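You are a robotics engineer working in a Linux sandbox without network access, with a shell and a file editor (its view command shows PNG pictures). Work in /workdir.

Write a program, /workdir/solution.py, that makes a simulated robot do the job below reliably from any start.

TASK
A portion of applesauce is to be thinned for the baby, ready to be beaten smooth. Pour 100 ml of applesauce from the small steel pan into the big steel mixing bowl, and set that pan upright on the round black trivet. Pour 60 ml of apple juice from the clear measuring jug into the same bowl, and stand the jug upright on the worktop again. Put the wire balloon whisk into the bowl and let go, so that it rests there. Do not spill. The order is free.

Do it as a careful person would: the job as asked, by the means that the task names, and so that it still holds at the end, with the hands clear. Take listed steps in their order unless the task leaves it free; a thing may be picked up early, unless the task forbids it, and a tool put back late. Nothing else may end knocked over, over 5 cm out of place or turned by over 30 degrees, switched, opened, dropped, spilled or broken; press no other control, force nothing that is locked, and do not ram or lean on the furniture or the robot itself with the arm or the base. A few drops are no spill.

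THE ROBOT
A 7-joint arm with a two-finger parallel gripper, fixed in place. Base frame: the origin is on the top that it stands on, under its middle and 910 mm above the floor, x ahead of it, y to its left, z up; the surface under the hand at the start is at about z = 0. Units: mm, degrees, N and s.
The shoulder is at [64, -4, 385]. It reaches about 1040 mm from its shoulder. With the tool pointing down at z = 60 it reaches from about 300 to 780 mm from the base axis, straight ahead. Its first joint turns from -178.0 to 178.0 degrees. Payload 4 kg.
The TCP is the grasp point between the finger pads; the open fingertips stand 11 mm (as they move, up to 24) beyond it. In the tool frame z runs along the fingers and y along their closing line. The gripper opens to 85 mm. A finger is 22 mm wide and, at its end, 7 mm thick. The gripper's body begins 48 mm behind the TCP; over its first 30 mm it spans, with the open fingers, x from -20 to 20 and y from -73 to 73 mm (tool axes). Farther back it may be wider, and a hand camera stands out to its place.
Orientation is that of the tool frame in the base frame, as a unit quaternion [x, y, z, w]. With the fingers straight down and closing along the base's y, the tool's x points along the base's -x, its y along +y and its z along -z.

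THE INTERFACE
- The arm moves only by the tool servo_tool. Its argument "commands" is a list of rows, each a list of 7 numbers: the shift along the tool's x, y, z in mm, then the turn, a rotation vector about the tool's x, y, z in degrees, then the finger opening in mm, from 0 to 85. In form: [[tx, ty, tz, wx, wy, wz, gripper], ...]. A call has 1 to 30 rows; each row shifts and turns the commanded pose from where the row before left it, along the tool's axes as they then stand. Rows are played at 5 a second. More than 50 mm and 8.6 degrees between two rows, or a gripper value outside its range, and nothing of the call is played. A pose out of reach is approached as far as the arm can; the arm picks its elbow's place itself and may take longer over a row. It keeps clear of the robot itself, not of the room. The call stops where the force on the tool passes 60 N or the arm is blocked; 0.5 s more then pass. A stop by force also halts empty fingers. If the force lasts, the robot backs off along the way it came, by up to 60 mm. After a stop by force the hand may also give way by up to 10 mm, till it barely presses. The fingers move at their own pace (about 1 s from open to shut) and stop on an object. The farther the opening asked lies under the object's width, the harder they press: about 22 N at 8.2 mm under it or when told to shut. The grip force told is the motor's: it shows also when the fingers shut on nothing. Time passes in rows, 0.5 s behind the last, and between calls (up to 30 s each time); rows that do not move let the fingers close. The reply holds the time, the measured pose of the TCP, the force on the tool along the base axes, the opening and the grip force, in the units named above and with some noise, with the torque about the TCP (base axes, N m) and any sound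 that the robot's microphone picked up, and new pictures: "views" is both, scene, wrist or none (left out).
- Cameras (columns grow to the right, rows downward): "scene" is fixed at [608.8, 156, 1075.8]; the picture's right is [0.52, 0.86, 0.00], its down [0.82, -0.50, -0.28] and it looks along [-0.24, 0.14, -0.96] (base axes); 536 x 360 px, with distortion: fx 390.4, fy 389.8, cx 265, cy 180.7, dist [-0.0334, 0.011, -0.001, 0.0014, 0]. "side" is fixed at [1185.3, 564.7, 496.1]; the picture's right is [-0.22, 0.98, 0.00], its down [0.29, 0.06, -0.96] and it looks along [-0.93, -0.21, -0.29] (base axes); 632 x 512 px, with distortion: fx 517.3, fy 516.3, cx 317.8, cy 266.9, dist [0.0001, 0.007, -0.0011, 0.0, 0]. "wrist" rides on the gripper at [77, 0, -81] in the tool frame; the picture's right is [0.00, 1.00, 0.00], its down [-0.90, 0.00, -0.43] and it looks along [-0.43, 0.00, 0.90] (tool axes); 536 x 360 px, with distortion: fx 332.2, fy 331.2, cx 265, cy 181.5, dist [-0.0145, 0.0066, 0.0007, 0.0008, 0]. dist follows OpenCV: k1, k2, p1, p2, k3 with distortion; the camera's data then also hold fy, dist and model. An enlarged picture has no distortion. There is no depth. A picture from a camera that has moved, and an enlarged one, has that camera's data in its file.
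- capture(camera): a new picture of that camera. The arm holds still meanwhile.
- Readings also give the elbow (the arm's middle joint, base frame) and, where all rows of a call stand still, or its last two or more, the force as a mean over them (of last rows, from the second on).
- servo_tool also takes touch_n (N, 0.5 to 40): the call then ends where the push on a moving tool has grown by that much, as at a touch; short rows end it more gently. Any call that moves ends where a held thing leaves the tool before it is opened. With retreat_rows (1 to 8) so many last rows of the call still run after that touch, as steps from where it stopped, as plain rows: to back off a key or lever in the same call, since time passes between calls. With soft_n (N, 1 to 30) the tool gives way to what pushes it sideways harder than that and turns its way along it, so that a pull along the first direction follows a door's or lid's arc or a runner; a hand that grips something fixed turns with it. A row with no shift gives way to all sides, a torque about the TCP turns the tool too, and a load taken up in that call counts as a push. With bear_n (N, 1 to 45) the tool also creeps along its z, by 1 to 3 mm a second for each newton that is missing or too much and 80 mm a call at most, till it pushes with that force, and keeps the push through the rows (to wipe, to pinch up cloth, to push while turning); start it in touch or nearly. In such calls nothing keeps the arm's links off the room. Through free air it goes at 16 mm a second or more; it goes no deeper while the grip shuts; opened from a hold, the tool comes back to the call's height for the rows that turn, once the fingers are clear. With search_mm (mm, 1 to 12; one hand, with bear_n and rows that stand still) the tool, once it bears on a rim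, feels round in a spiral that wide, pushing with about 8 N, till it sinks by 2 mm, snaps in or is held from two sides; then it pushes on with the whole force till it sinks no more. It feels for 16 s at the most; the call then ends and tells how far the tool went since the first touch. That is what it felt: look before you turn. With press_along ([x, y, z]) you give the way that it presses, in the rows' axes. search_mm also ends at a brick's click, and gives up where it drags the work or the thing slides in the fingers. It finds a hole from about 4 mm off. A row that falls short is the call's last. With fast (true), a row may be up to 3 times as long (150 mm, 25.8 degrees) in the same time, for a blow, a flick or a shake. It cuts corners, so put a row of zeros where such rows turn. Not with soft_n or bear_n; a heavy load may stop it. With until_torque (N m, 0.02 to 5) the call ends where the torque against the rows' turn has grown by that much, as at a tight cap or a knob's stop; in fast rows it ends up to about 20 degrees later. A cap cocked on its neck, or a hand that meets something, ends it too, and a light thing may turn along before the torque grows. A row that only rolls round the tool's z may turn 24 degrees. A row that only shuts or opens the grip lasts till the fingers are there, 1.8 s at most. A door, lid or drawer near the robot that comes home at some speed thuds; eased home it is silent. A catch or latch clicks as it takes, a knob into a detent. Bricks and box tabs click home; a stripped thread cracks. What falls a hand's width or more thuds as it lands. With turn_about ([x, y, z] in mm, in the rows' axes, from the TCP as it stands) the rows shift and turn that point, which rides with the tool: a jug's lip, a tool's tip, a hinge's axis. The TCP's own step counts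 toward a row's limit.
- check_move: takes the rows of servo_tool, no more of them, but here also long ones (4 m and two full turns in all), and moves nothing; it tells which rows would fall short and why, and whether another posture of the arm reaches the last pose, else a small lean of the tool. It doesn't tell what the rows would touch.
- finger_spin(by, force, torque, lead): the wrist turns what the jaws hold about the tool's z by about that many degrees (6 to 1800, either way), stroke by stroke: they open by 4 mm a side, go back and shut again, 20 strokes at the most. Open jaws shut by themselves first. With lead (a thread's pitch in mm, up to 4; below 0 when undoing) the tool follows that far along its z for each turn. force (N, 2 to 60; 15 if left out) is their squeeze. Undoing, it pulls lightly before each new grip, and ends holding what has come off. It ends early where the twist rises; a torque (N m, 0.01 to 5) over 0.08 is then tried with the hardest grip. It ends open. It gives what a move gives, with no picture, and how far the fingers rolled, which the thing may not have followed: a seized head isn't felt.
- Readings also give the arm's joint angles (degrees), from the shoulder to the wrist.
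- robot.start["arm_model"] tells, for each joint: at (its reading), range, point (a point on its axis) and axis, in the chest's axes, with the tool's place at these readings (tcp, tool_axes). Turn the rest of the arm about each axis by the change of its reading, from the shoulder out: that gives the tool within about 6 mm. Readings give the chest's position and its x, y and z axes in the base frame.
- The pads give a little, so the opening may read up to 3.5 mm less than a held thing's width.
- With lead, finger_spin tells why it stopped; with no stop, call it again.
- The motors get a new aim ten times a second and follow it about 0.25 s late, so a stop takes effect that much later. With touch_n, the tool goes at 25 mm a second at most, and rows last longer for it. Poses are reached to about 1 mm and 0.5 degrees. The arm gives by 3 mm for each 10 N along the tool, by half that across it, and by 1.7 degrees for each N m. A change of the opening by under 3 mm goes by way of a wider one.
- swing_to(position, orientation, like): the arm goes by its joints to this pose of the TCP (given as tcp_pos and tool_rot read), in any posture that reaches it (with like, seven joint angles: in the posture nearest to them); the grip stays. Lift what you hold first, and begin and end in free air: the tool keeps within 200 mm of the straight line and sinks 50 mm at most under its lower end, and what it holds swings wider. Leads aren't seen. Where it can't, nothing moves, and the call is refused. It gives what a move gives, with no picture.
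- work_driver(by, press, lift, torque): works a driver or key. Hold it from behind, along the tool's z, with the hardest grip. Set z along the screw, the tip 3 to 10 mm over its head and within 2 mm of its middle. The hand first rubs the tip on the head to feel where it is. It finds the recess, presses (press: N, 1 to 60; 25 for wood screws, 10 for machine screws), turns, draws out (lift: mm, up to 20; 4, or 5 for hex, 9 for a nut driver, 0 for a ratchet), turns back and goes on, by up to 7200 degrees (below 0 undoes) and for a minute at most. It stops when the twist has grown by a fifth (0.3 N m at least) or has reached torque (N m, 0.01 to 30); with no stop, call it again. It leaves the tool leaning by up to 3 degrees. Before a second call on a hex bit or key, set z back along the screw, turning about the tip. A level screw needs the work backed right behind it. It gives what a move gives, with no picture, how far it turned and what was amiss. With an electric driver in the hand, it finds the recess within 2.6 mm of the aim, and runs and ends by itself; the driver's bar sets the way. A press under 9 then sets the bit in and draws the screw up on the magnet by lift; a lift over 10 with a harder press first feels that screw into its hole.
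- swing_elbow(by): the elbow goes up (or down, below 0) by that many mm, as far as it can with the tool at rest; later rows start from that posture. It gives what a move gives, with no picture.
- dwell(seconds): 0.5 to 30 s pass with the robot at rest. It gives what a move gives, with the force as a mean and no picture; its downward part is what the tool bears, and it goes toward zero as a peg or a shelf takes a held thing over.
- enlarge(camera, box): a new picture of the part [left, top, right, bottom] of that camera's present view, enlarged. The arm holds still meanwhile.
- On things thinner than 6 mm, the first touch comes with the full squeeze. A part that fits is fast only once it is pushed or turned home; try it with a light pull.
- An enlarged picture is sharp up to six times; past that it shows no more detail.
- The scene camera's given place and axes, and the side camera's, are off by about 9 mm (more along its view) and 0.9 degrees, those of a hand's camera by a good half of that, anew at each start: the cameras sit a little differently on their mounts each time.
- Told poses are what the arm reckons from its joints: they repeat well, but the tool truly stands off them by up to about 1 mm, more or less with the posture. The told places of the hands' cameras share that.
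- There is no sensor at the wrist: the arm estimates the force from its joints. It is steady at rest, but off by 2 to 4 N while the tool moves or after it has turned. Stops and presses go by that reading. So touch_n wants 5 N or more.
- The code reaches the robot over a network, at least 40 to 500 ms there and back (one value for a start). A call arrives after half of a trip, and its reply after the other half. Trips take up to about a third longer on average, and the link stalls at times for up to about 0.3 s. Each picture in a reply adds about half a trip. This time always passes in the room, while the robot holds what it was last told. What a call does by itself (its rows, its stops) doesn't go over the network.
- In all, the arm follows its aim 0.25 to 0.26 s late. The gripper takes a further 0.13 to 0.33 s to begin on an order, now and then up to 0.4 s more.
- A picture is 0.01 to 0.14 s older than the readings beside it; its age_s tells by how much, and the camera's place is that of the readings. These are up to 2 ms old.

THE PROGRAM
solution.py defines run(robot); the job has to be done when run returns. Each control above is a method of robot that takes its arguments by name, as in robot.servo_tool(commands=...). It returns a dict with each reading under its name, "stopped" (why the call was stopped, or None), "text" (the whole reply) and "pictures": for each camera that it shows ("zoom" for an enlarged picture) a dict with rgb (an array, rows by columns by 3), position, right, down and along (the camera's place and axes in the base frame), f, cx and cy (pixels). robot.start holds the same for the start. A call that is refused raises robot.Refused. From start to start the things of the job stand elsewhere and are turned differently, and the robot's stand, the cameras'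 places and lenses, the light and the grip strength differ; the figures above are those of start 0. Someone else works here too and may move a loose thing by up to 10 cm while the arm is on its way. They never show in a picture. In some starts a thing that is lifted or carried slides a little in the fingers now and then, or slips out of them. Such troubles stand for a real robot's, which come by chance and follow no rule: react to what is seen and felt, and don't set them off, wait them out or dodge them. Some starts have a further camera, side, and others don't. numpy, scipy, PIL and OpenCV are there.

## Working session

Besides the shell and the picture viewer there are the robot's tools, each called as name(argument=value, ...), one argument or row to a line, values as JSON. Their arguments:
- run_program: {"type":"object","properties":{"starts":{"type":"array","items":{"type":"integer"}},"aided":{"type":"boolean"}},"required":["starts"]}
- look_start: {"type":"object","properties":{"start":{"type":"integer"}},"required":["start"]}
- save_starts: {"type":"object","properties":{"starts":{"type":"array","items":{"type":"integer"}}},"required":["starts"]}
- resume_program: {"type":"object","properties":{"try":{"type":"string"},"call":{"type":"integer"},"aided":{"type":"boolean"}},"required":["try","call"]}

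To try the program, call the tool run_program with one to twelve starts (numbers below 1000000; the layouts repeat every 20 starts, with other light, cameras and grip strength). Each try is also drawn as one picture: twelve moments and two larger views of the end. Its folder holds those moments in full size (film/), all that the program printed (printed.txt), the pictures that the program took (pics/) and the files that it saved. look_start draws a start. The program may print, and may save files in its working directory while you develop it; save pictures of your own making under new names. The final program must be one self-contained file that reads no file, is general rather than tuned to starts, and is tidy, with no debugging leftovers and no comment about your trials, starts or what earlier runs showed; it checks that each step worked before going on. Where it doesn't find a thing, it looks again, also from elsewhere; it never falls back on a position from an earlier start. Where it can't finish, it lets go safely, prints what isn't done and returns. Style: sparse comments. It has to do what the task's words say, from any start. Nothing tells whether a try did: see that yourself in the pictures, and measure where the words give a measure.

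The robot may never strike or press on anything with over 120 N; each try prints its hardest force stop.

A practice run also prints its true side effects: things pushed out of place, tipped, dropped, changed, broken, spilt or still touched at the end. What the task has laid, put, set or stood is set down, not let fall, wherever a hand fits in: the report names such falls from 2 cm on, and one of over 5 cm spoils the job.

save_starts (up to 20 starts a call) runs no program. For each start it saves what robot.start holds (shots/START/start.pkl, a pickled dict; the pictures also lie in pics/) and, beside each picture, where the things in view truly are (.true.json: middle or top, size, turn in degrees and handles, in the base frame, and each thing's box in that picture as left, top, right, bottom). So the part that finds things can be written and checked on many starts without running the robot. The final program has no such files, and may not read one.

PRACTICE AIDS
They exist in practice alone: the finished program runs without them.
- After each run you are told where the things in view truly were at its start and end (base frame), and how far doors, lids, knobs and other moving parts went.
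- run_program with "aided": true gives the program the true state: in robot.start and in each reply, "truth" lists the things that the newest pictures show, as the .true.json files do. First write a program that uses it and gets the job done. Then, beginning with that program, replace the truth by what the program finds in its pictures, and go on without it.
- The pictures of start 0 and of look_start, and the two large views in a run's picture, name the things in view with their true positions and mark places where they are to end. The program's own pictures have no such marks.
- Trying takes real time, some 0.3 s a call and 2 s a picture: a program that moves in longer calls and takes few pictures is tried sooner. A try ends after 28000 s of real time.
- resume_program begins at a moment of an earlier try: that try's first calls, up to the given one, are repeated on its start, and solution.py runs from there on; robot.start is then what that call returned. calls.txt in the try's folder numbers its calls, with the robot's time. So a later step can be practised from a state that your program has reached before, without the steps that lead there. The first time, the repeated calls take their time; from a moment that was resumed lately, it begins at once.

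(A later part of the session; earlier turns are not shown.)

```bash
cd /workdir; python3 -c "
import json,pickle
allT={}
for i in range(20):
    T={}
    for c in ['scene','wrist','side']:
        for t in json.load(open(f'shots/{i}/pics/000_{c}.true.json'))['things']: T[t['name']]=t; allT.setdefault(t['name'],{})[json.dumps({k:v for k,v in t.items() if k!='box'})]=i
    d=pickle.load(open(f'shots/{i}/start.pkl','rb'))
    print('==',i,d['tcp_pos'],d['pictures']['scene']['position'],d['pictures']['scene']['f'],d['pictures']['wrist']['f'],d['joint angles'], d['arm_model']['point'][0])
    print('     ',[(T[n]['centre'][:2],T[n]['yaw']) for n in ['milk pan','measuring jug','whisk']])
for n,v in allT.items():
    if n not in ['milk pan','measuring jug','whisk']:
        for k in v: print(k)
"
```

```text
== 0 [343.3, 305.9, 377.5] [ 608.8  156.  1075.8] 390.4 332.2 [44.2, 16.6, -3.7, 92.2, 1.1, 71.2, 131.9] [60.0, 0.0, -128.3]
      [([447.0, 140.0], -167.0), ([368.0, 718.0], 52.0), ([510.0, 420.0], -90.0)]
== 1 [262.0, 341.3, 415.0] [ 395.9  227.4 1188.6] 379.6 332.2 [56.9, 12.6, -3.0, 90.5, 0.7, 77.0, 120.1] [60.0, 0.0, -128.3]
      [([428.0, 18.0], 25.0), ([410.0, 690.0], -103.0), ([503.0, 397.0], -80.0)]
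== 2 [240.6, 342.3, 366.0] [ 555.1  224.1 1196.1] 422.2 332.2 [58.9, 13.3, -3.8, 99.0, 1.0, 67.7, 116.9] [60.0, 0.0, -128.3]
      [([406.0, -24.0], -103.0), ([407.0, 702.0], -22.0), ([510.0, 420.0], -90.0)]
== 3 [416.9, 104.7, 411.8] [ 698.6  332.5 1181.2] 435.9 332.2 [-36.1, 24.4, -75.3, 93.8, 23.9, 80.5, 138.0] [60.0, 0.0, -128.3]
      [([457.0, -24.0], -49.0), ([377.0, 716.0], 4.0), ([510.0, 420.0], -90.0)]
== 4 [473.7, 195.0, 402.0] [ 135.7  307.6 1186.2] 464.7 332.2 [-1.4, 26.3, -41.9, 80.3, 17.5, 80.0, 139.3] [60.0, 0.0, -128.3]
      [([476.0, 50.0], -94.0), ([409.0, 678.0], -91.0), ([510.0, 420.0], -90.0)]
== 5 [357.4, 289.6, 465.8] [ 632.2  522.2 1137.9] 388.5 332.2 [44.4, 13.9, 0.4, 79.4, 0.0, 86.7, 136.0] [60.0, 0.0, -128.3]
      [([457.0, 87.0], -35.0), ([487.0, 684.0], 61.0), ([510.0, 420.0], -90.0)]
== 6 [134.6, 405.0, 385.5] [ 507.8  245.6 1185.2] 427.3 332.2 [76.4, 15.6, -3.9, 92.1, 1.1, 72.3, 99.5] [60.0, 0.0, -128.3]
      [([463.0, 28.0], -86.0), ([460.0, 682.0], 155.0), ([510.0, 420.0], -90.0)]
== 7 [461.5, 287.1, 383.4] [ 208.5  563.1 1138.9] 299.6 332.2 [27.3, 27.2, -13.3, 76.0, 6.2, 77.5, 139.5] [60.0, 0.0, -128.3]
      [([416.0, 40.0], 172.0), ([355.0, 733.0], 3.0), ([510.0, 420.0], -90.0)]
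== 8 [297.9, 351.4, 458.2] [ 667.7  391.9 1112.1] 410.9 332.2 [59.1, 15.2, 4.6, 79.1, -1.2, 85.8, 125.5] [60.0, 0.0, -128.3]
      [([433.0, 136.0], 155.0), ([504.0, 772.0], -2.0), ([510.0, 470.0], -90.0)]
== 9 [367.8, 275.1, 464.4] [ 567.9  544.7 1143.5] 342.2 332.2 [41.5, 13.6, -0.1, 80.0, 0.0, 86.3, 138.4] [60.0, 0.0, -128.3]
      [([474.0, 58.0], 79.0), ([472.0, 726.0], -62.0), ([510.0, 420.0], -90.0)]
== 10 [311.9, 336.5, 464.1] [ 484.8  361.1 1123. ] 435.9 332.2 [55.9, 14.6, 4.0, 78.7, -1.0, 86.7, 128.0] [60.0, 0.0, -128.3]
      [([430.0, 139.0], -10.0), ([380.0, 715.0], 46.0), ([514.0, 436.0], -78.0)]
== 11 [47.9, 373.2, 457.4] [ 469.3  226.9 1210.2] 345.1 332.2 [88.4, 8.4, -4.0, 87.8, 0.6, 83.7, 87.6] [60.0, 0.0, -128.3]
      [([405.0, 39.0], -60.0), ([438.0, 726.0], -130.0), ([536.0, 391.0], -86.0)]
== 12 [432.7, 156.0, 392.1] [ 338.   581.7 1197.8] 298.0 332.2 [-18.5, 24.2, -59.7, 91.3, 21.3, 76.8, 136.1] [60.0, 0.0, -128.3]
      [([452.0, 88.0], -39.0), ([395.0, 745.0], 36.0), ([510.0, 470.0], -90.0)]
== 13 [135.4, 436.6, 454.4] [ 637.7   92.5 1131.2] 318.7 332.2 [79.8, 17.9, -0.1, 76.0, -0.1, 86.1, 99.9] [60.0, 0.0, -128.3]
      [([442.0, 47.0], -136.0), ([424.0, 704.0], -89.0), ([510.0, 420.0], -90.0)]
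== 14 [343.3, 306.0, 461.8] [ 588.6  346.2 1225.2] 440.4 332.2 [49.6, 14.1, 3.4, 79.9, -0.9, 86.0, 133.7] [60.0, 0.0, -128.3]
      [([424.0, -30.0], -67.0), ([442.0, 726.0], 76.0), ([510.0, 420.0], -90.0)]
== 15 [293.1, 354.9, 372.1] [ 321.1  513.  1221.9] 301.2 332.2 [53.5, 17.8, -4.1, 91.6, 1.4, 70.6, 122.1] [60.0, 0.0, -128.3]
      [([477.0, 3.0], -101.0), ([379.0, 703.0], 156.0), ([544.0, 502.0], -90.0)]
== 16 [331.0, 319.4, 407.6] [ 476.1  545.8 1139.6] 351.2 332.2 [47.2, 15.7, -3.1, 87.7, 0.9, 76.6, 129.6] [60.0, 0.0, -128.3]
      [([422.0, 104.0], -180.0), ([433.0, 741.0], -111.0), ([510.0, 470.0], -90.0)]
== 17 [423.2, 181.9, 417.0] [ -19.6  338.1 1140.5] 452.8 332.2 [0.5, 16.7, -34.8, 87.9, 9.7, 78.3, 143.8] [60.0, 0.0, -128.3]
      [([424.0, 56.0], -95.0), ([414.0, 692.0], 56.0), ([510.0, 420.0], -90.0)]
== 18 [234.0, 396.3, 449.2] [ 594.3  213.9 1164.5] 428.6 332.2 [74.9, 16.4, 12.3, 79.2, -3.5, 84.7, 117.2] [60.0, 0.0, -128.3]
      [([398.0, 28.0], -70.0), ([422.0, 709.0], -24.0), ([510.0, 420.0], -90.0)]
== 19 [502.8, 206.5, 423.1] [  73.8  410.2 1170. ] 455.1 332.2 [3.5, 29.2, -37.6, 70.6, 17.3, 85.7, 141.3] [60.0, 0.0, -128.3]
      [([406.0, 128.0], -65.0), ([374.0, 768.0], 164.0), ([510.0, 470.0], -90.0)]
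{"name": "steel mixing bowl", "centre": [310.0, 390.0, 63.0], "size": [260.0, 256.0, 125.0], "yaw": -90.0, "tilt": 0, "foot_top_z": [0.0, 125.0]}
{"name": "steel mixing bowl", "centre": [310.0, 440.0, 63.0], "size": [260.0, 256.0, 125.0], "yaw": -90.0, "tilt": 0, "foot_top_z": [0.0, 125.0]}
{"name": "trivet", "top": [130.0, 610.0, 18.0], "size": [122.0, 122.0], "yaw": -90.0}
{"name": "trivet", "centre": [130.0, 610.0, 9.0], "size": [180.0, 180.0, 18.0], "yaw": -90.0, "tilt": 0, "foot_top_z": [0.0, 18.0]}
{"name": "trivet", "top": [130.0, 660.0, 18.0], "size": [122.0, 122.0], "yaw": -90.0}
{"name": "trivet", "top": [210.0, 641.0, 18.0], "size": [122.0, 122.0], "yaw": -96.0}
{"name": "main worktop", "top": [110.0, 114.0, 0.0], "size": [1220.0, 920.0], "yaw": -90.0}
{"name": "main worktop", "top": [110.0, 164.0, 0.0], "size": [1220.0, 920.0], "yaw": -90.0}
{"name": "blender plug", "centre": [220.0, 53.0, 69.0], "size": [30.0, 47.0, 43.0], "yaw": 180.0, "tilt": 90, "foot_top_z": [45.0, 92.0]}
{"name": "blender plug", "centre": [220.0, 103.0, 69.0], "size": [30.0, 47.0, 43.0], "yaw": 180.0, "tilt": 90, "foot_top_z": [45.0, 92.0]}
{"name": "hand blender", "centre": [-9.0, 279.0, 30.0], "size": [64.0, 64.0, 385.0], "yaw": 112.0, "tilt": 91, "foot_top_z": [-5.0, 65.0]}
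{"name": "blender rotor", "centre": [157.0, 346.0, 32.0], "moves": "turns", "axis": [-0.93, -0.37, -0.01], "pivot": [158.0, 346.0, 32.0], "now": 0.0, "shut_open": [0.0, 360.0]}
{"name": "potato masher", "centre": [-76.0, 500.0, 29.0], "size": [92.0, 255.0, 65.0], "yaw": -90.0, "tilt": 1, "foot_top_z": [-5.0, 64.0]}
```

look_start(
  start=7,
)

```text
time: 0.0
tcp_pos: [461.5, 287.1, 383.4]
tool_rot: [0.0, 1.0, 0.0, 0.0]
ft_force: [0.0, 0.0, 0.0]
torque: [0.0, 0.0, 0.0]
finger_gap: 85.3
grip_force: 0.1
joint angles: [27.3, 27.2, -13.3, 76.0, 6.2, 77.5, 139.5]
elbow: [232.2, 82.0, 760.2]
chest position: [-0.1, -0.1, 384.7]
chest axes: [[1.0, -0.0002, 0.0], [0.0002, 1.0, 0.0], [0.0, 0.0, 1.0]]
pictures: runs/002_start7/pics/000_scene.png, runs/002_start7/pics/000_wrist.png, runs/002_start7/pics/000_side.png
```

```bash
cd /workdir; mkdir -p dev; cat > dev/base.py <<'EOF'
import pickle
import numpy as np
from scipy.spatial.transform import Rotation as Rot


def unit(v):
    v = np.asarray(v, float)
    return v / np.linalg.norm(v)


def rot(axis, deg):
    return Rot.from_rotvec(unit(axis) * np.radians(deg)).as_matrix()

DOWN = np.diag([-1.0, 1.0, -1.0])
def down(yaw, pitch=0):
    return rot([0,0,1], yaw) @ DOWN @ rot([0,1,0], pitch)

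class Arm:
    def __init__(s, robot):
        s.r = robot
        s.last = robot.start
        s.sync()
        s.g = 85 if s.last['grip_force'] < 5 else 0
        s.log = []
    def sync(s):
        s.p = np.array(s.last['tcp_pos'], float)
        s.R = Rot.from_quat(s.last['tool_rot']).as_matrix()
    def move(s, p=None, R=None, v=40, w=8, g=None, still=0, **kw):
        p = s.p if p is None else np.array(p, float)
        R = s.R if R is None else R
        if g is not None: s.g = g
        rv = Rot.from_matrix(s.R.T @ R).as_rotvec(degrees=True)
        n = max(1, int(np.ceil(max(np.linalg.norm(p - s.p) / v, np.linalg.norm(rv) / w))))
        rows = []
        Rc = s.R
        for i in range(n):
            rows.append([*map(float, Rc.T @ (p - s.p) / n), *map(float, rv / n), s.g])
            Rc = Rc @ Rot.from_rotvec(rv / n, degrees=True).as_matrix()
        rows += [[0]*6+[s.g]]*still
        for i in range(0, len(rows), 30):
            k = dict(kw)
            if i + 30 < len(rows): k.pop('views', None)
            s.last = s.r.servo_tool(commands=rows[i:i + 30], **k)
            if s.last['stopped']:
                print('STOP', s.last['text']); s.sync(); return s.last
        s.p, s.R = p, R
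        return s.last
    def keep(s, tag, rep):
        s.log.append((tag, rep))
        return rep
    def save(s):
        pickle.dump(s.log, open('log.pkl', 'wb'))
EOF
cat dev/base.py - > solution.py <<'EOF'

def run(robot):
    a = Arm(robot)
    print(robot.start['truth'])
    for n, box in [('pan',[85,300,245,460]),('jug',[450,300,590,440]),('whisk',[215,370,420,470]),('bowl',[240,270,410,400])]:
        r = a.keep('side_'+n, robot.enlarge(camera='side', box=box))
    print(r['text'], {k:(v if k!='rgb' else v.shape) for k,v in r['pictures']['zoom'].items()})
    r = a.keep('pan', a.move([470,130,280], down(0,25), views='wrist', still=2)); print(r['text'])
    a.keep('panz', robot.enlarge(camera='wrist', box=[135,20,405,290]))
    r = a.keep('bowl', a.move([400,390,400], down(0,25), views='wrist', still=2)); print(r['text'])
    r = a.keep('whisk', a.move([560,420,250], down(0,25), views='wrist', still=2)); print(r['text'])
    r = a.keep('jug', a.move([400,780,330], down(60,25), views='both', still=2)); print(r['text'])
    r = a.keep('jugz', robot.enlarge(camera='wrist', box=[135,45,405,315])); print(r['text'])
    print(robot.check_move(commands=[[0,0,100,0,0,0,85],[-500,0,0,0,0,0,85]]))
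    print(robot.dwell(seconds=1))
    a.save()
EOF
```

```text
(no output)
```

run_program(
  starts=[0],
  aided=true,
)

```text
start 0: the program ran to its end; ended at 11 s after 12 calls; force stops 0; side effects: none; picture: runs/003_start0/film.png
truly, at the start (base frame, mm): milk pan middle [447.0, 140.0, 49.0], turned -167.0 degrees; steel mixing bowl middle [310.0, 390.0, 63.0], turned -90.0 degrees; trivet top [130.0, 610.0, 18.0], turned -90.0 degrees; measuring jug middle [368.0, 718.0, 73.0], turned 52.0 degrees; main worktop top [110.0, 114.0, 0.0], turned -90.0 degrees; whisk middle [510.0, 420.0, 27.0], turned -90.0 degrees; blender plug middle [220.0, 53.0, 69.0], turned 180.0 degrees
truly, at the end (base frame, mm): milk pan middle [447.0, 140.0, 49.0], turned -167.0 degrees; steel mixing bowl middle [310.0, 390.0, 63.0], turned -90.0 degrees; trivet top [130.0, 610.0, 18.0], turned -90.0 degrees; measuring jug middle [368.0, 718.0, 73.0], turned 52.0 degrees; main worktop top [110.0, 114.0, 0.0], turned -90.0 degrees; whisk middle [510.0, 420.0, 27.0], turned -90.0 degrees
-167.0, 'tilt': 0, 'foot_top_z': [0.0, 98.0], 'handles': [[365.0, 117.0, 76.0]]}, {'name': 'steel mixing bowl', 'centre': [310.0, 390.0, 63.0], 'size': [260.0, 256.0, 125.0], 'yaw': -90.0, 'tilt': 0, 'foot_top_z': [0.0, 125.0]}, {'name': 'trivet', 'top': [130.0, 610.0, 18.0], 'size': [122.0, 122.0], 'yaw': -90.0}, {'name': 'measuring jug', 'centre': [368.0, 718.0, 73.0], 'size': [173.0, 120.0, 145.0], 'yaw': 52.0, 'tilt': 0, 'foot_top_z': [0.0, 145.0], 'handles': [[418.0, 781.0, 80.0]]}, {'name': 'main worktop', 'top': [110.0, 114.0, 0.0], 'size': [1220.0, 920.0], 'yaw': -90.0}, {'name': 'whisk', 'centre': [510.0, 420.0, 27.0], 'size': [289.0, 56.0, 53.0],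 'yaw': -90.0, 'tilt': 0, 'foot_top_z': [0.0, 53.0], 'handles': [[508.0, 500.0, 14.0]]}], 'pictures': {}}
{'stopped': None, 'text': 'time: 10.8\ntcp_pos: [501.5, 413.8, 300.7]\ntool_rot: [-0.006, 0.977, 0.0, -0.213]\nft_force: [-1.0, -2.4, 0.0]\nmean force: [-0.93, -2.23, -0.29]\ntorque: [0.39, -0.05, -0.11]\nfinger_gap: 85.3\ngrip_force: 0.1\njoint angles: [34.5, 70.4, -18.5, 10.6, 0.9, 118.4, 137.3]\nelbow: [389.0, 219.0, 528.0]\nchest position: [0.1, -0.1, 384.7]\nchest axes: [[1.0, 0.0, 0.0], [0.0, 1.0, 0.0], [0.0, 0.0, 1.0]]', 'time': 10.8, 'tcp_pos': [501.5, 413.8, 300.7], 'tool_rot': [-0.006, 0.977, 0.0, -0.213], 'ft_force': [-1.0, -2.4, 0.0], 'mean force': [-0.93, -2.23, -0.29], 'torque': [0.39, -0.05, -0.11], 'finger_gap': 85.3, 'grip_force': 0.1, 'joint angles': [34.5, 70.4, -18.5, 10.6, 0.9, 118.4, 137.3], 'elbow': [389.0, 219.0, 528.0], 'chest position': [0.1, -0.1, 384.7], 'chest axes': [[1.0, 0.0, 0.0], [0.0, 1.0, 0.0], [0.0, 0.0, 1.0]], 'truth': [{'name': 'milk pan', 'centre': [447.0, 140.0, 49.0], 'size': [288.0, 145.0, 98.0], 'yaw': -167.0, 'tilt': 0, 'foot_top_z': [0.0, 98.0], 'handles': [[365.0, 117.0, 76.0]]}, {'name': 'steel mixing bowl', 'centre': [310.0, 390.0, 63.0], 'size': [260.0, 256.0, 125.0], 'yaw': -90.0, 'tilt': 0, 'foot_top_z': [0.0, 125.0]}, {'name': 'trivet', 'top': [130.0, 610.0, 18.0], 'size': [122.0, 122.0], 'yaw': -90.0}, {'name': 'measuring jug', 'centre': [368.0, 718.0, 73.0], 'size': [173.0, 120.0, 145.0], 'yaw': 52.0, 'tilt': 0, 'foot_top_z': [0.0, 145.0], 'handles': [[418.0, 781.0, 80.0]]}, {'name': 'main worktop', 'top': [110.0, 114.0, 0.0], 'size': [1220.0, 920.0], 'yaw': -90.0}, {'name': 'whisk', 'centre': [510.0, 420.0, 27.0], 'size': [289.0, 56.0, 53.0], 'yaw': -90.0, 'tilt': 0, 'foot_top_z': [0.0, 53.0], 'handles': [[508.0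, 500.0, 14.0]]}], 'pictures': {}}
```

```bash
cd /workdir; ls -R runs/003_start0; cut -c1-700 runs/003_start0/printed.txt | grep -v chest; cat runs/003_start0/calls.txt | cut -c1-200
```

```text
runs/003_start0:
calls.txt
film
film.png
log.pkl
pics
printed.txt
solution.py

runs/003_start0/film:
00_0s.png
01_0s.png
02_6s.png
03_6s.png
04_6s.png
05_6s.png
06_9s.png
07_9s.png
08_9s.png
09_9s.png
10_11s.png
11_11s.png

runs/003_start0/pics:
000_scene.json
000_scene.png
000_side.json
000_side.png
000_wrist.json
000_wrist.png
001_zoom.json
001_zoom.png
002_zoom.json
002_zoom.png
003_zoom.json
003_zoom.png
004_zoom.json
004_zoom.png
005_wrist.json
005_wrist.png
006_zoom.json
006_zoom.png
007_wrist.json
007_wrist.png
009_wrist.json
009_wrist.png
010_scene.json
010_scene.png
010_wrist.json
010_wrist.png
011_zoom.json
011_zoom.png
[{'name': 'milk pan', 'centre': [447.0, 140.0, 49.0], 'size': [288.0, 145.0, 98.0], 'yaw': -167.0, 'tilt': 0, 'foot_top_z': [0.0, 98.0], 'handles': [[365.0, 117.0, 76.0]]}, {'name': 'steel mixing bowl', 'centre': [310.0, 390.0, 63.0], 'size': [260.0, 256.0, 125.0], 'yaw': -90.0, 'tilt': 0, 'foot_top_z': [0.0, 125.0]}, {'name': 'trivet', 'top': [130.0, 610.0, 18.0], 'size': [122.0, 122.0], 'yaw': -90.0}, {'name': 'measuring jug', 'centre': [368.0, 718.0, 73.0], 'size': [173.0, 120.0, 145.0], 'yaw': 52.0, 'tilt': 0, 'foot_top_z': [0.0, 145.0], 'handles': [[418.0, 781.0, 80.0]]}, {'name': 'main worktop', 'top': [110.0, 114.0, 0.0], 'size': [1220.0, 920.0], 'yaw': -90.0}, {'name': 'whisk', 'cent
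3.72 times; it has an f, cx and cy of its own {'position': array([1185.3,  564.7,  496.1]), 'right': array([-0.2202,  0.9755,  0.    ]), 'down': array([ 0.2861,  0.0646, -0.956 ]), 'along': array([-0.9325, -0.2105, -0.2933]), 'f': 1922.1, 'cx': 289.2, 'cy': 1.5, 'age_s': 0.049, 'rgb': (511, 632, 3)}
time: 2.9
tcp_pos: [470.1, 129.8, 280.3]
tool_rot: [0.0, 0.976, -0.001, -0.217]
ft_force: [-0.9, -3.2, 0.8]
mean force: [-0.55, -3.01, 1.22]
torque: [0.54, -0.07, -0.06]
finger_gap: 85.3
grip_force: 0.0
joint angles: [12.8, 41.0, -1.1, 75.8, -5.0, 87.6, 167.5]
elbow: [329.8, 56.1, 702.0]
joints allow a turn about the tool's z of: [360.0, -60.0]
time: 5.7
tcp_pos: [399.6, 390.1, 400.6]
tool_rot: [0.001, 0.976, -0.001, -0.217]
ft_force: [0.4, -3.0, 0.2]
mean force: [0.16, -2.18, 0.38]
torque: [0.29, 0.02, 0.06]
finger_gap: 85.3
grip_force: 0.1
joint angles: [37.2, 45.2, -6.5, 45.3, -12.6, 108.2, 135.4]
elbow: [301.2, 175.8, 682.1]
joints allow a turn about the tool's z of: [330.0, -50.0]
time: 7.9
tcp_pos: [505.1, 408.6, 299.6]
tool_rot: [0.0, 0.977, 0.003, -0.215]
ft_force: [0.7, -1.3, 1.2]
torque: [0.09, 0.08, 0.17]
finger_gap: 85.3
grip_force: 0.1
joint angles: [33.5, 70.0, -18.7, 11.8, 0.7, 117.7, 137.2]
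elbow: [392.2, 212.8, 531.0]
out of reach, approached as far as the arm can: row 5 (row 5: joint 6 at its end (1 is at the shoulder); short by 38.0 mm and 0.0 degrees)
joints allow a turn about the tool's z of: [310.0, -40.0]
time: 8.9
tcp_pos: [501.6, 413.8, 300.8]
tool_rot: [-0.006, 0.977, 0.0, -0.212]
ft_force: [-1.3, -2.5, -0.4]
torque: [0.23, 0.05, -0.08]
finger_gap: 85.3
grip_force: 0.0
joint angles: [34.5, 70.4, -18.5, 10.6, 0.9, 118.4, 137.3]
elbow: [389.0, 219.0, 528.0]
out of reach, approached as far as the arm can: row 1 (row 1: joint 6 at its end (1 is at the shoulder); short by 31.0 mm and 5.0 degrees)
joints allow a turn about the tool's z of: [310.0, -40.0]
1.31 times; it has an f, cx and cy of its own
{'stopped': None, 'text': 'would fall short: row 2 (row 2: joint 4 at its end (1 is at the shoulder); short by 418.0 mm and 0.0 degrees; no clear posture reaches the last pose from here)', 'would fall short': 'row 2 (row 2: joint 4 at its end (1 is at the shoulder); short by 418.0 mm and 0.0 degrees; no clear posture reaches the last pose from here)', 'truth': [{'name': 'milk pan', 'centre': [447.0, 140.0, 49.0], 'size': [288.0, 145.0, 98.0], 'yaw': -167.0, 'tilt': 0, 'foot_top_z': [0.0, 98.0], 'handles': [[365.0, 117.0, 76.0]]}, {'name': 'steel mixing bowl', 'centre': [310.0, 390.0, 63.0], 'size': [260.0, 256.0, 125.0], 'yaw': -90.0, 'tilt': 0, 'foot_top_z': [0.0, 125.0]}, {'name': 'trivet'
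1 0.1 s enlarge
2 0.3 s enlarge
3 0.4 s enlarge
4 0.6 s enlarge
5 2.9 s servo_tool
6 3.0 s enlarge
7 5.7 s servo_tool
8 7.9 s servo_tool
9 8.9 s servo_tool
10 9.1 s enlarge
11 9.2 s check_move
12 10.8 s dwell
```

View /workdir/runs/003_start0/film.png

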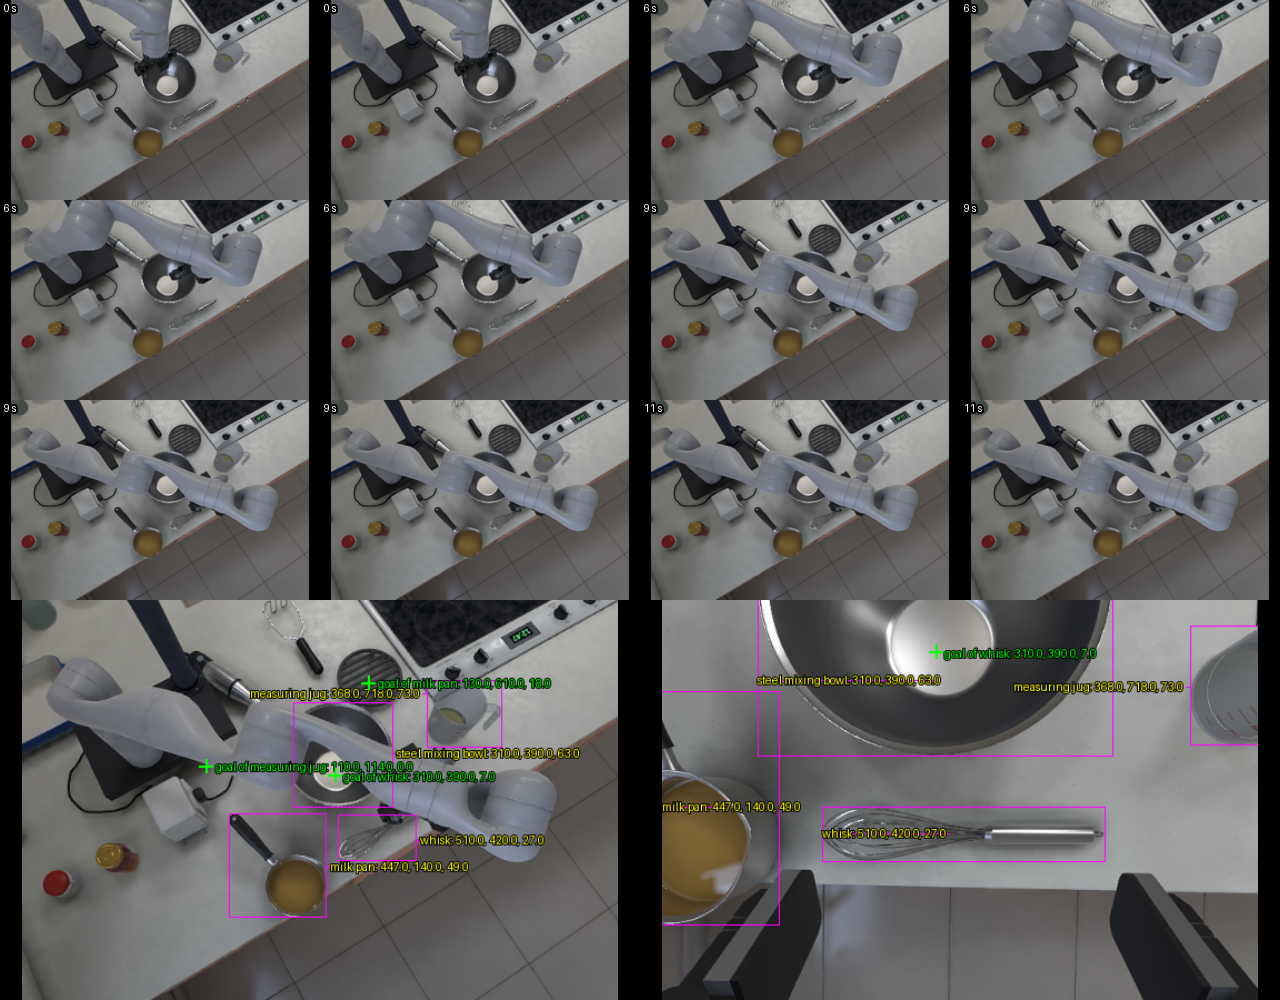

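```bash
cd /workdir; cat > dev/mont.py <<'EOF'
import sys,cv2,numpy as np
def mont(ims,out,cols=3,scale=1,labels=None):
    ims=[cv2.imread(i) if isinstance(i,str) else i for i in ims]
    H=max(i.shape[0] for i in ims);W=max(i.shape[1] for i in ims)
    rows=(len(ims)+cols-1)//cols
    M=np.zeros((rows*H,cols*W,3),np.uint8)
    for k,i in enumerate(ims):
        r,c=divmod(k,cols);M[r*H:r*H+i.shape[0],c*W:c*W+i.shape[1]]=i
        if labels: cv2.putText(M,str(labels[k]),(c*W+4,r*H+int(16/scale)),0,0.5/scale,(0,255,255),max(1,int(1/scale+.5)))
    if scale!=1:M=cv2.resize(M,None,fx=scale,fy=scale,interpolation=cv2.INTER_AREA)
    cv2.imwrite(out,M)
if __name__=='__main__':
    mont(sys.argv[4:],sys.argv[1],int(sys.argv[2]),float(sys.argv[3]),[a.split('/')[-1][:-4] for a in sys.argv[4:]])
EOF
cd runs/003_start0/pics; python3 /workdir/dev/mont.py /workdir/tmp/a.png 3 1 00[1-4]_zoom.png 005_wrist.png 006_zoom.png; cat 006_zoom.json 005_wrist.json; python3 -c "
import cv2,glob
for f in sorted(glob.glob('*zoom.png')): print(f,cv2.imread(f).shape)"
```

```text
{"position": [434.5, 129.4, 387.0], "right": [0.0009, 1.0, -0.0015], "down": [1.0, -0.0009, 0.0071], "along": [0.0071, -0.0015, -1.0], "f": 436.1, "cx": 261.5, "cy": 214.0, "age_s": 0.042}{"position": [434.6, 129.3, 387.0], "right": [0.0006, 1.0, -0.0012], "down": [1.0, -0.0006, 0.0073], "along": [0.0073, -0.0012, -1.0], "f": 332.2, "cx": 265.0, "cy": 181.5, "fy": 331.2, "dist": [-0.0145, 0.0066, 0.0007, 0.0008, 0], "model": "radial", "age_s": 0.025}001_zoom.png (511, 632, 3)
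002_zoom.png (511, 632, 3)
003_zoom.png (511, 632, 3)
004_zoom.png (511, 632, 3)
006_zoom.png (357, 536, 3)
011_zoom.png (357, 536, 3)
```

View /workdir/tmp/a.png

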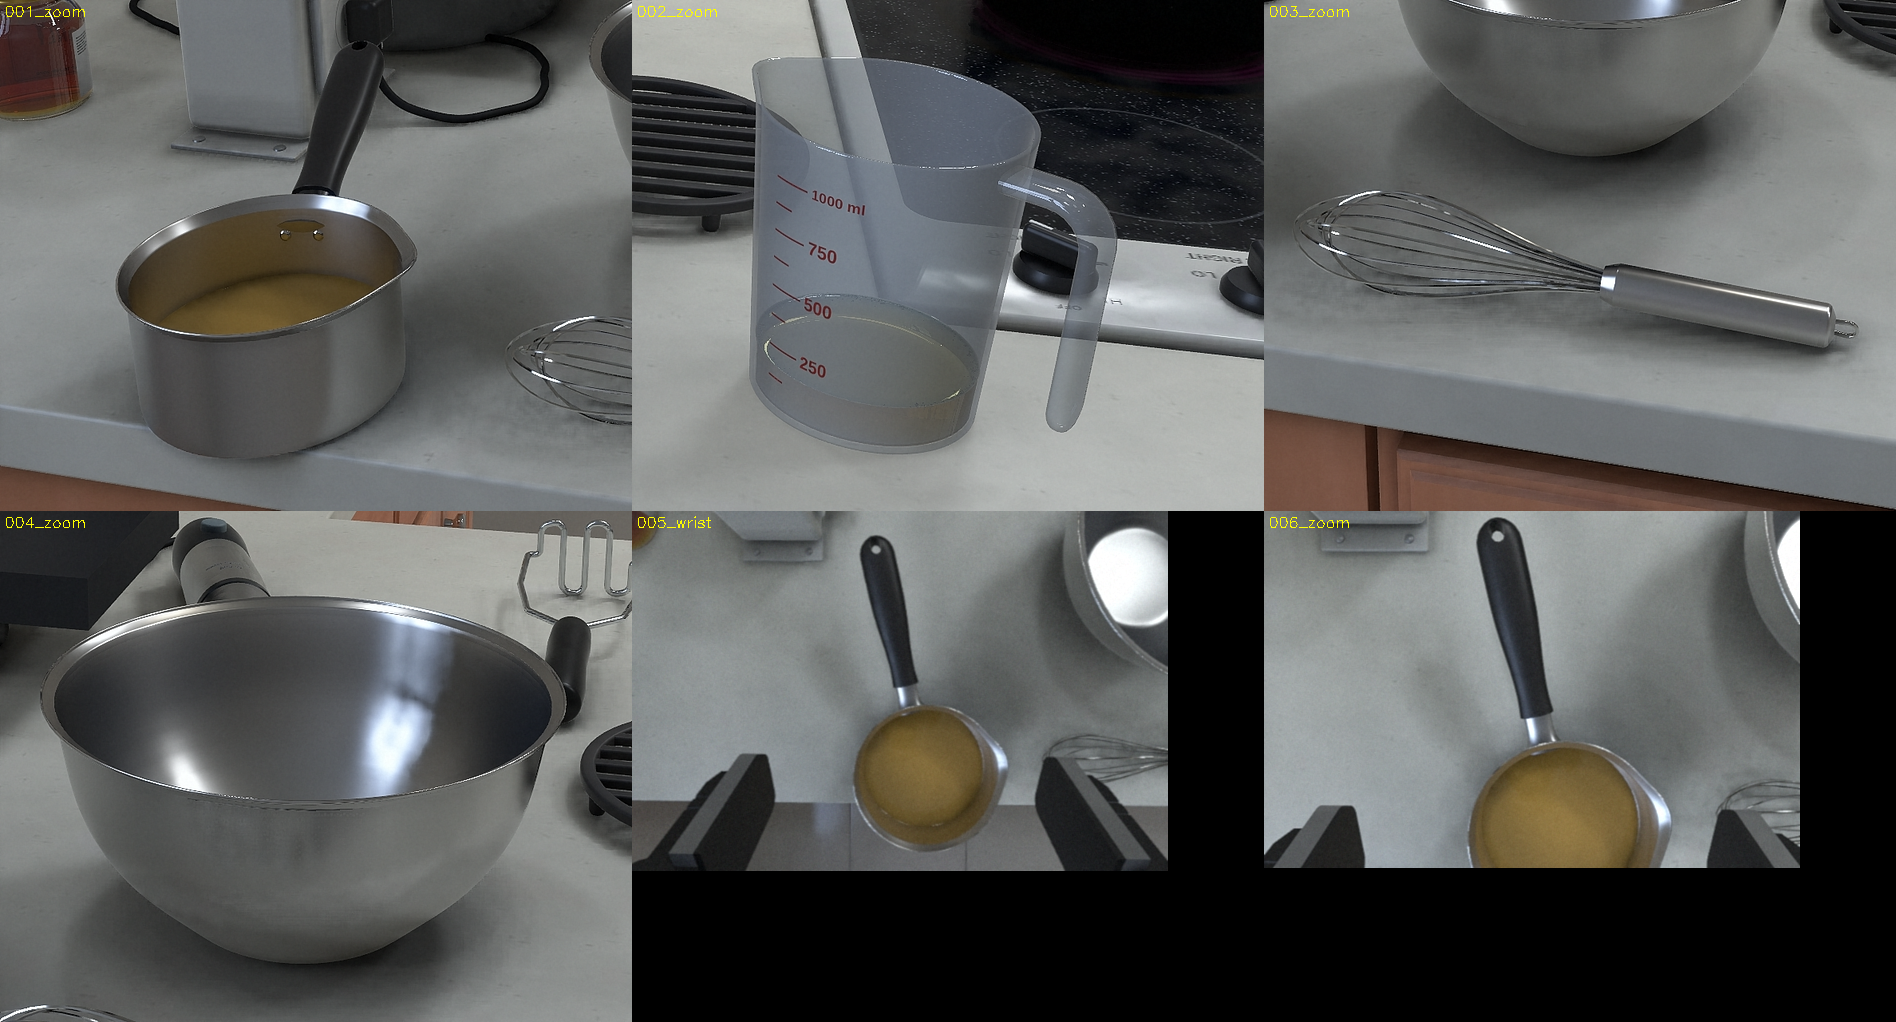

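```bash
cd /workdir; cat > dev/kin.py <<'EOF'

class Chain:
    """Forward and inverse kinematics from the arm model that the robot reports."""

    def __init__(self, start):
        m = start["arm_model"]
        origin, axes = np.array(start["chest position"]), np.array(start["chest axes"])
        self.at = np.array(m["at"], float)
        self.lo, self.hi = np.array(m["range"], float).T
        self.point = np.array(m["point"]) @ axes + origin
        self.axis = np.array([unit(a) for a in np.array(m["axis"]) @ axes])
        self.tcp = np.array(m["tcp"]) @ axes + origin
        self.tool = Rot.from_matrix((np.array(m["tool_axes"]) @ axes).T).as_matrix()
        self.K = np.array([np.cross(np.eye(3), a) for a in self.axis])
        self.K2 = self.K @ self.K

    def forward(self, q):
        """Tool poses, joint points and joint axes for a batch of joint angles."""
        t = np.radians(q - self.at)[..., None, None]
        turns = np.eye(3) + np.sin(t) * self.K + (1 - np.cos(t)) * self.K2
        R, p = np.broadcast_to(np.eye(3), (len(q), 3, 3)), np.zeros((len(q), 3))
        points, axes = [], []
        for j in range(7):
            points.append(R @ self.point[j] + p)
            axes.append(R @ self.axis[j])
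            R = R @ turns[:, j]
            p = points[-1] - R @ self.point[j]
        return R @ self.tcp + p, R @ self.tool, np.stack(points, 1), np.stack(axes, 1)

    def inverse(self, q, p, R, steps=30, margin=3):
        q = np.array(q, float)
        for _ in range(steps):
            tp, tR, points, axes = self.forward(q)
            err = np.concatenate([p - tp, 300 * Rot.from_matrix(R @ tR.transpose(0, 2, 1)).as_rotvec()], 1)
            miss = np.linalg.norm(err, axis=1)
            if miss.max() < 0.2:
                break
            J = np.concatenate([np.cross(axes, tp[:, None] - points), 300 * axes], 2)
            for _ in range(2):
                dq = (J @ np.linalg.solve(J.transpose(0, 2, 1) @ J + 100 * np.eye(6), err[..., None]))[..., 0]
                J = J * ~(((q >= self.hi - margin) & (dq > 0)) | ((q <= self.lo + margin) & (dq < 0)))[..., None]
            dq = np.degrees(dq)
            dq /= np.maximum(1, np.abs(dq).max(1, keepdims=True) / 20)
            q = np.clip(q + dq, self.lo + margin, self.hi - margin)
        return q, miss
EOF
cat dev/base.py dev/kin.py > dev/lib0.py; python3 - <<'EOF'
import sys; sys.path.insert(0,'/workdir/dev')
from lib0 import *
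st=pickle.load(open('/workdir/shots/0/start.pkl','rb'))
c=Chain(st)
for t,r in pickle.load(open('/workdir/runs/003_start0/log.pkl','rb')):
    if 'joint angles' in r:
        p,R,P,A=c.forward(np.array([r['joint angles']]))
        print(t,p[0]-r['tcp_pos'],P[0,3]-r['elbow'], (Rot.from_matrix(R[0])*Rot.from_quat(r['tool_rot']).inv()).as_rotvec(degrees=True))
    else: print(t, r.keys())
p,R,P,A=c.forward(np.zeros((1,7)));np.set_printoptions(precision=2,suppress=True);print(p,R,P,A)
EOF
python3 dev/mont.py tmp/a.png 4 0.8 shots/{0,1,2,3,4,5,6,7,8,9,10,11}/pics/000_wrist.png
```

```text
side_pan dict_keys(['stopped', 'text', '3.18 times; it has an f, cx and cy of its own', 'truth', 'pictures'])
side_jug dict_keys(['stopped', 'text', '3.64 times; it has an f, cx and cy of its own', 'truth', 'pictures'])
side_whisk dict_keys(['stopped', 'text', '3.08 times; it has an f, cx and cy of its own', 'truth', 'pictures'])
side_bowl dict_keys(['stopped', 'text', '3.72 times; it has an f, cx and cy of its own', 'truth', 'pictures'])
pan [0.13836559 0.00851317 0.02570836] [ 0.57619004 -0.28161835  0.37546074] [ 0.0412187  -0.05155187 -0.00911006]
panz dict_keys(['stopped', 'text', '1.31 times; it has an f, cx and cy of its own', 'truth', 'pictures'])
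bowl [-0.14271381 -0.38579113 -0.28464898] [-0.43607695  0.00886122 -0.36180987] [-0.00708572  0.00629696  0.06883558]
whisk [ 0.35647824 -0.41873788  0.13313355] [ 0.17277974  0.21511092 -0.42840496] [ 0.01439142  0.00227932 -0.04794883]
jug [-0.36812172  0.02670791 -0.47098503] [ 0.43598467  0.36280454 -0.20739363] [0.01668638 0.08664388 0.03945093]
jugz dict_keys(['stopped', 'text', '1.31 times; it has an f, cx and cy of its own', 'truth', 'pictures'])
[[  60.07    1.29 1429.37]] [[[-1. -0. -0.]
  [ 0. -1.  0.]
  [-0.  0.  1.]]] [[[  60.1    -0.1   256.4 ]
  [  60.1    -5.55  384.7 ]
  [  60.06  -11.83  595.15]
  [  60.07   -5.45  805.49]
  [  60.05    0.89 1013.88]
  [  60.05    1.13 1119.87]
  [  60.06    1.27 1287.27]]] [[[ 0.  0.  1.]
  [-0.  1.  0.]
  [ 0.  0. -1.]
  [ 0.  1. -0.]
  [ 0. -0. -1.]
  [ 0.  1. -0.]
  [ 0. -0. -1.]]]
```

View /workdir/tmp/a.png

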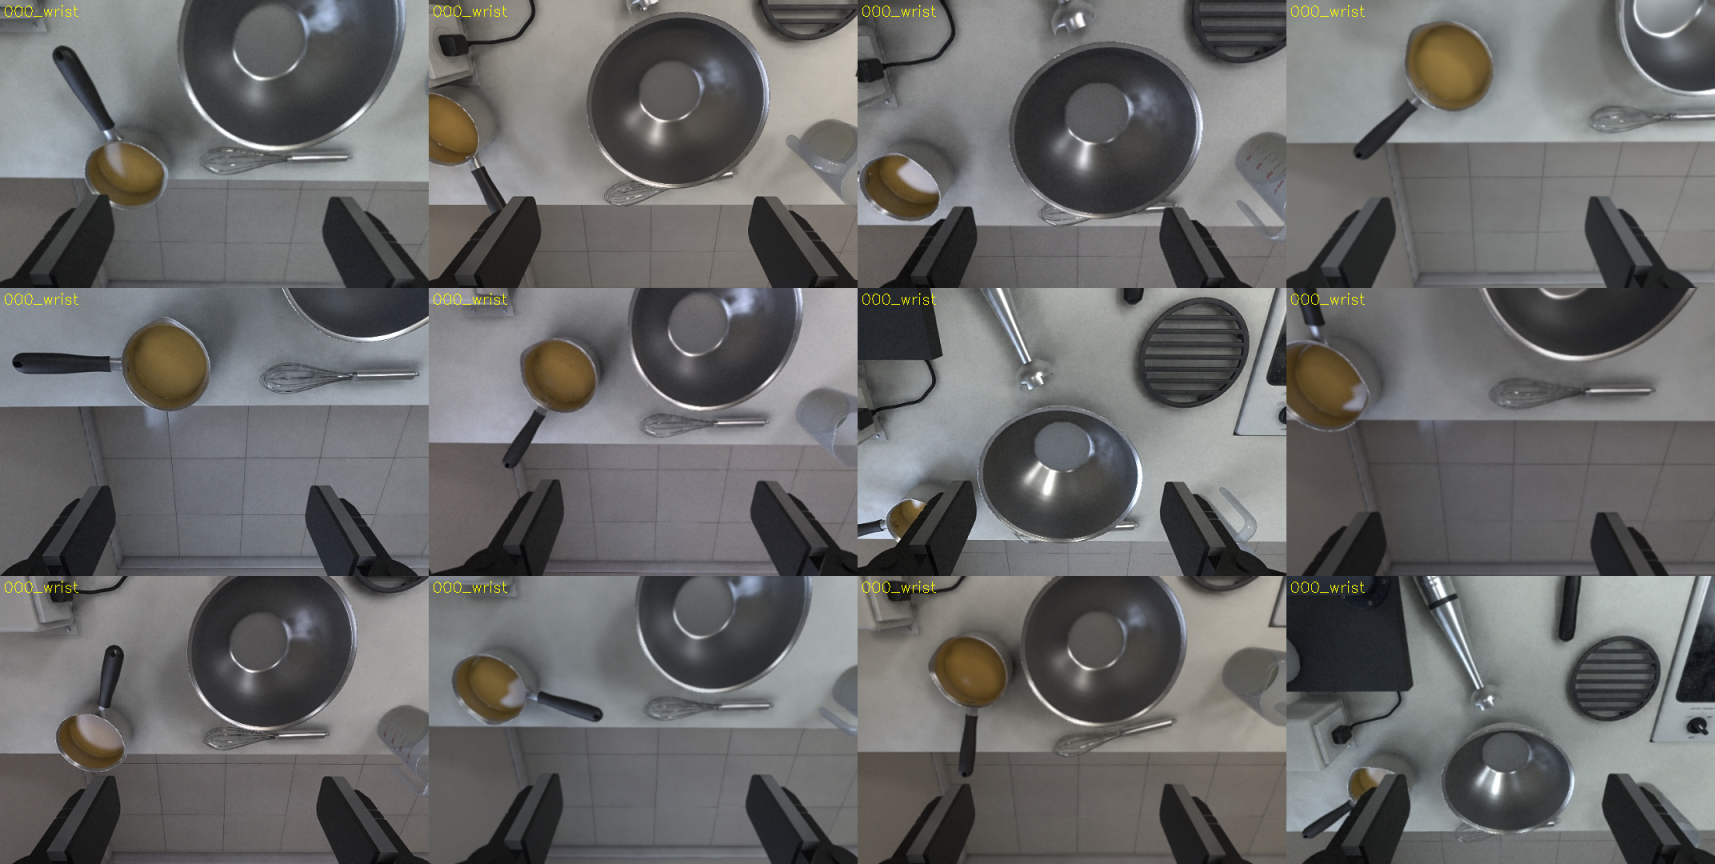

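```bash
cd /workdir; cat > dev/look.py <<'EOF'

def cam_mount(start):
    w = start['pictures']['wrist']
    R = Rot.from_quat(start['tool_rot']).as_matrix()
    return R.T @ (w['position'] - start['tcp_pos']), R.T @ np.array([w['right'], w['down'], w['along']]).T

def look_pose(mount, target, az, el, dist, roll=0):
    a = np.array([np.cos(np.radians(az))*np.cos(np.radians(el)), np.sin(np.radians(az))*np.cos(np.radians(el)), -np.sin(np.radians(el))])
    right = np.array([np.sin(np.radians(az)), -np.cos(np.radians(az)), 0])
    C = np.array([right, np.cross(a, right), a]).T @ rot([0,0,1], roll)
    R = Rot.from_matrix(C @ mount[1].T).as_matrix()
    return np.array(target) - dist*a - R @ mount[0], R

def swing(a, ch, p, R):
    q0 = np.array(a.last['joint angles'])
    rng = np.random.default_rng(0)
    seeds = np.clip(np.array([40,40,0,70,0,50,0]) + rng.normal(size=(150,7))*[30,20,30,20,90,60,100], ch.lo, ch.hi)
    q, miss = ch.inverse(seeds, p, R)
    P = ch.forward(q)[2]
    cost = np.abs(q-q0).sum(1)*0.3 - P[:,3,2] + 1e4*(miss>1) + 1e3*(q[:,1]<0)
    i = cost.argmin()
    if miss[i] > 1:
        print('no ik', p); return False
    try:
        a.last = a.r.swing_to(position=list(map(float,p)), orientation=list(map(float,Rot.from_matrix(R).as_quat())), like=list(map(float,q[i])))
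    except a.r.Refused as e:
        print('refused', e); return False
    print('swing', q[i].round(), a.last['joint angles'], a.last['time'], a.last['stopped'], (p-a.last['tcp_pos']).round(1))
    a.sync()
    return True
EOF
cat dev/base.py dev/kin.py dev/look.py - > solution.py <<'EOF'

def run(robot):
    a = Arm(robot); ch = Chain(robot.start); m = cam_mount(robot.start)
    print(m)
    a.keep('start', robot.start)
    def shot(tag, target, az, el, dist, roll=0, zoom=None):
        p, R = look_pose(m, target, az, el, dist, roll)
        if a.p[2] < 300: a.move([*a.p[:2], 300])
        if not swing(a, ch, np.array([*p[:2], max(p[2],300)]), R): return
        r = a.keep(tag, a.move(p, R, still=2, views='wrist'))
        if zoom:
            w,h = 268/zoom, 180/zoom
            a.keep(tag+'z', robot.enlarge(camera='wrist', box=[265-w,181-h,265+w,181+h]))
    pan = [486,125,45]; jug=[409,700,75]; bowl=[310,390,70]
    shot('pan0', [480,60,60], 0, 89, 280, 180, 1.4)
    shot('pan1', pan, 90, 89, 250, 0, 1.6)
    shot('pan2', [480,60,60], 180, 55, 280, 0, 1.4)
    shot('pan3', pan, 90, 30, 350, 0, 2.5)
    shot('pan4', [480,60,60], 130, 25, 300, 0, 1.5)
    shot('pan5', [480,60,60], 0, 50, 280, 0, 1.4)
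    shot('bowl0', bowl, 0, 89, 330, 180, 1.1)
    shot('bowl1', bowl, 180, 89, 330, 180)
    shot('bowl2', bowl, 120, 35, 400, 0, 2)
    shot('whisk0', [510,420,20], 0, 80, 260, 180, 1.3)
    shot('whisk1', [510,420,20], 60, 60, 330, 0, 1.3)
    shot('triv', [130,610,20], 90, 80, 330, 180, 1.7)
    shot('jug0', jug, 60, 65, 330, 180, 1.8)
    shot('jug1', jug, 0, 20, 330, 0, 1.8)
    shot('jug2', jug, 10, 45, 330, 0, 1.8)
    shot('jug3', jug, 90, 35, 330, 0, 1.8)
    shot('jug4', jug, 125, 10, 330, 0, 1.8)
    shot('bowl3', bowl, 140, 10, 400, 0, 2)
    a.move([*a.p[:2], 300])
    for g in [60,30,0]:
        a.keep('g%d'%g, a.move(g=g, still=4, views='wrist'))
    a.save()
EOF
```

```text
(no output)
```

run_program(
  starts=[4],
  aided=true,
)

```text
start 4: the program ran to its end; ended at 120 s after 49 calls; force stops 0; side effects: none; picture: runs/004_start4/film.png
truly, at the start (base frame, mm): milk pan middle [476.0, 50.0, 49.0], turned -94.0 degrees; steel mixing bowl middle [310.0, 390.0, 63.0], turned -90.0 degrees; trivet top [130.0, 610.0, 18.0], turned -90.0 degrees; measuring jug middle [409.0, 678.0, 73.0], turned -91.0 degrees; main worktop top [110.0, 114.0, 0.0], turned -90.0 degrees; whisk middle [510.0, 420.0, 27.0], turned -90.0 degrees; blender plug middle [220.0, 53.0, 69.0], turned 180.0 degrees
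truly, at the end (base frame, mm): milk pan middle [476.0, 50.0, 49.0], turned -94.0 degrees; steel mixing bowl middle [310.0, 390.0, 63.0], turned -90.0 degrees; trivet top [130.0, 610.0, 18.0], turned -90.0 degrees; measuring jug middle [409.0, 678.0, 73.0], turned -91.0 degrees; main worktop top [110.0, 114.0, 0.0], turned -90.0 degrees; whisk middle [510.0, 420.0, 27.0], turned -90.0 degrees; trivet middle [130.0, 610.0, 9.0], turned -90.0 degrees
truly, parts that move: dial turns from 0 (shut) to 355 (open) degrees: 0 at the start, 0 to 0 on the way, 0 at the end; blender rotor turns from 0 (shut) to 360 (open) degrees: 0 at the start, 0 to 0 on the way, 0 at the end; front right burner knob turns from 0 (shut) to 245 (open) degrees: 230 at the start, 230 to 230 on the way, 230 at the end; back right burner knob turns from 0 (shut) to 245 (open) degrees: 0 at the start, 0 to 0 on the way, 0 at the end
(array([ 7.66002468e+01,  4.67997532e-02, -8.20000000e+01]), array([[ 1.39999920e-03, -9.02298395e-01, -4.31201138e-01],
       [ 9.99999200e-01,  1.70459840e-03, -1.37598862e-04],
       [ 9.00000000e-04, -4.31200000e-01,  9.02300000e-01]]))
swing [ -1.  44. -15.  67.   5.  94. 168.] [-1.8, 44.5, -15.1, 66.7, 5.5, 94.2, 167.5] 2.2 None [-0.2  0.1  0.2]
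swing [ -7.  25.   0. 102. -31.  60. 114.] [-7.3, 24.9, -0.5, 102.3, -30.7, 59.9, 114.1] 8.4 None [0.2 0.8 0. ]
no ik [606.87211202  59.91507276 300.        ]
swing [-45.  66.  -2.  73. -51. 113. 148.] [-46.0, 65.6, -3.9, 72.8, -49.5, 111.8, 146.7] 15.1 None [-0.4 -0.3 -0.5]
no ik [601.53133231 -84.96752523 300.        ]
no ik [342.94808051  60.08492724 300.        ]
swing [ 42.  41.  -3.  72. -15.  85. 139.] [42.9, 40.6, -1.3, 72.2, -15.9, 85.3, 139.5] 24.1 None [ 0.3  0.4 -0.4]
swing [ 75.  22.  -2. 107.  32.  51. -98.] [76.5, 21.6, -0.1, 106.7, 31.7, 50.4, -97.0] 39.0 None [-0.1 -0.   0.4]
swing [ -10.   58.    1.   86.  129. -104.  -27.] [-10.3, 58.0, 0.9, 86.3, 129.1, -104.1, -27.0] 49.7 None [-0.1  0.3 -0.3]
swing [  38.   61.    2.   27.  168. -104.  -39.] [39.3, 61.4, 7.2, 26.3, 164.2, -105.0, -37.6] 56.2 None [0.2 0.4 0. ]
swing [ 36.  24.  25. 139.  61. -52. -26.] [38.2, 23.8, 27.5, 139.3, 61.3, -52.8, -27.0] 65.4 None [ 0.4 -0.  -0.3]
swing [  89.   64.   28.   22.  158. -112.   12.] [89.4, 64.5, 31.9, 21.3, 154.8, -112.2, 12.6] 76.0 None [ 0.3 -0.2  0.1]
no ik [377.25154242 644.84020393 300.        ]
refused it found no way there; nothing moved
swing [  97.   62.   -8.   63. -100.  -84.   55.] [96.1, 62.6, -10.3, 62.6, -99.2, -84.8, 55.0] 95.7 None [ 0.5 -0.3  0.6]
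swing [ 28.  50.  -2. 116.  64. -73. -12.] [25.7, 50.4, -4.4, 115.7, 64.7, -71.4, -11.0] 108.4 None [ 0.4 -0.8  0.7]
refused it found no way there; nothing moved
no ik [535.46597145 200.70072187 300.        ]
```

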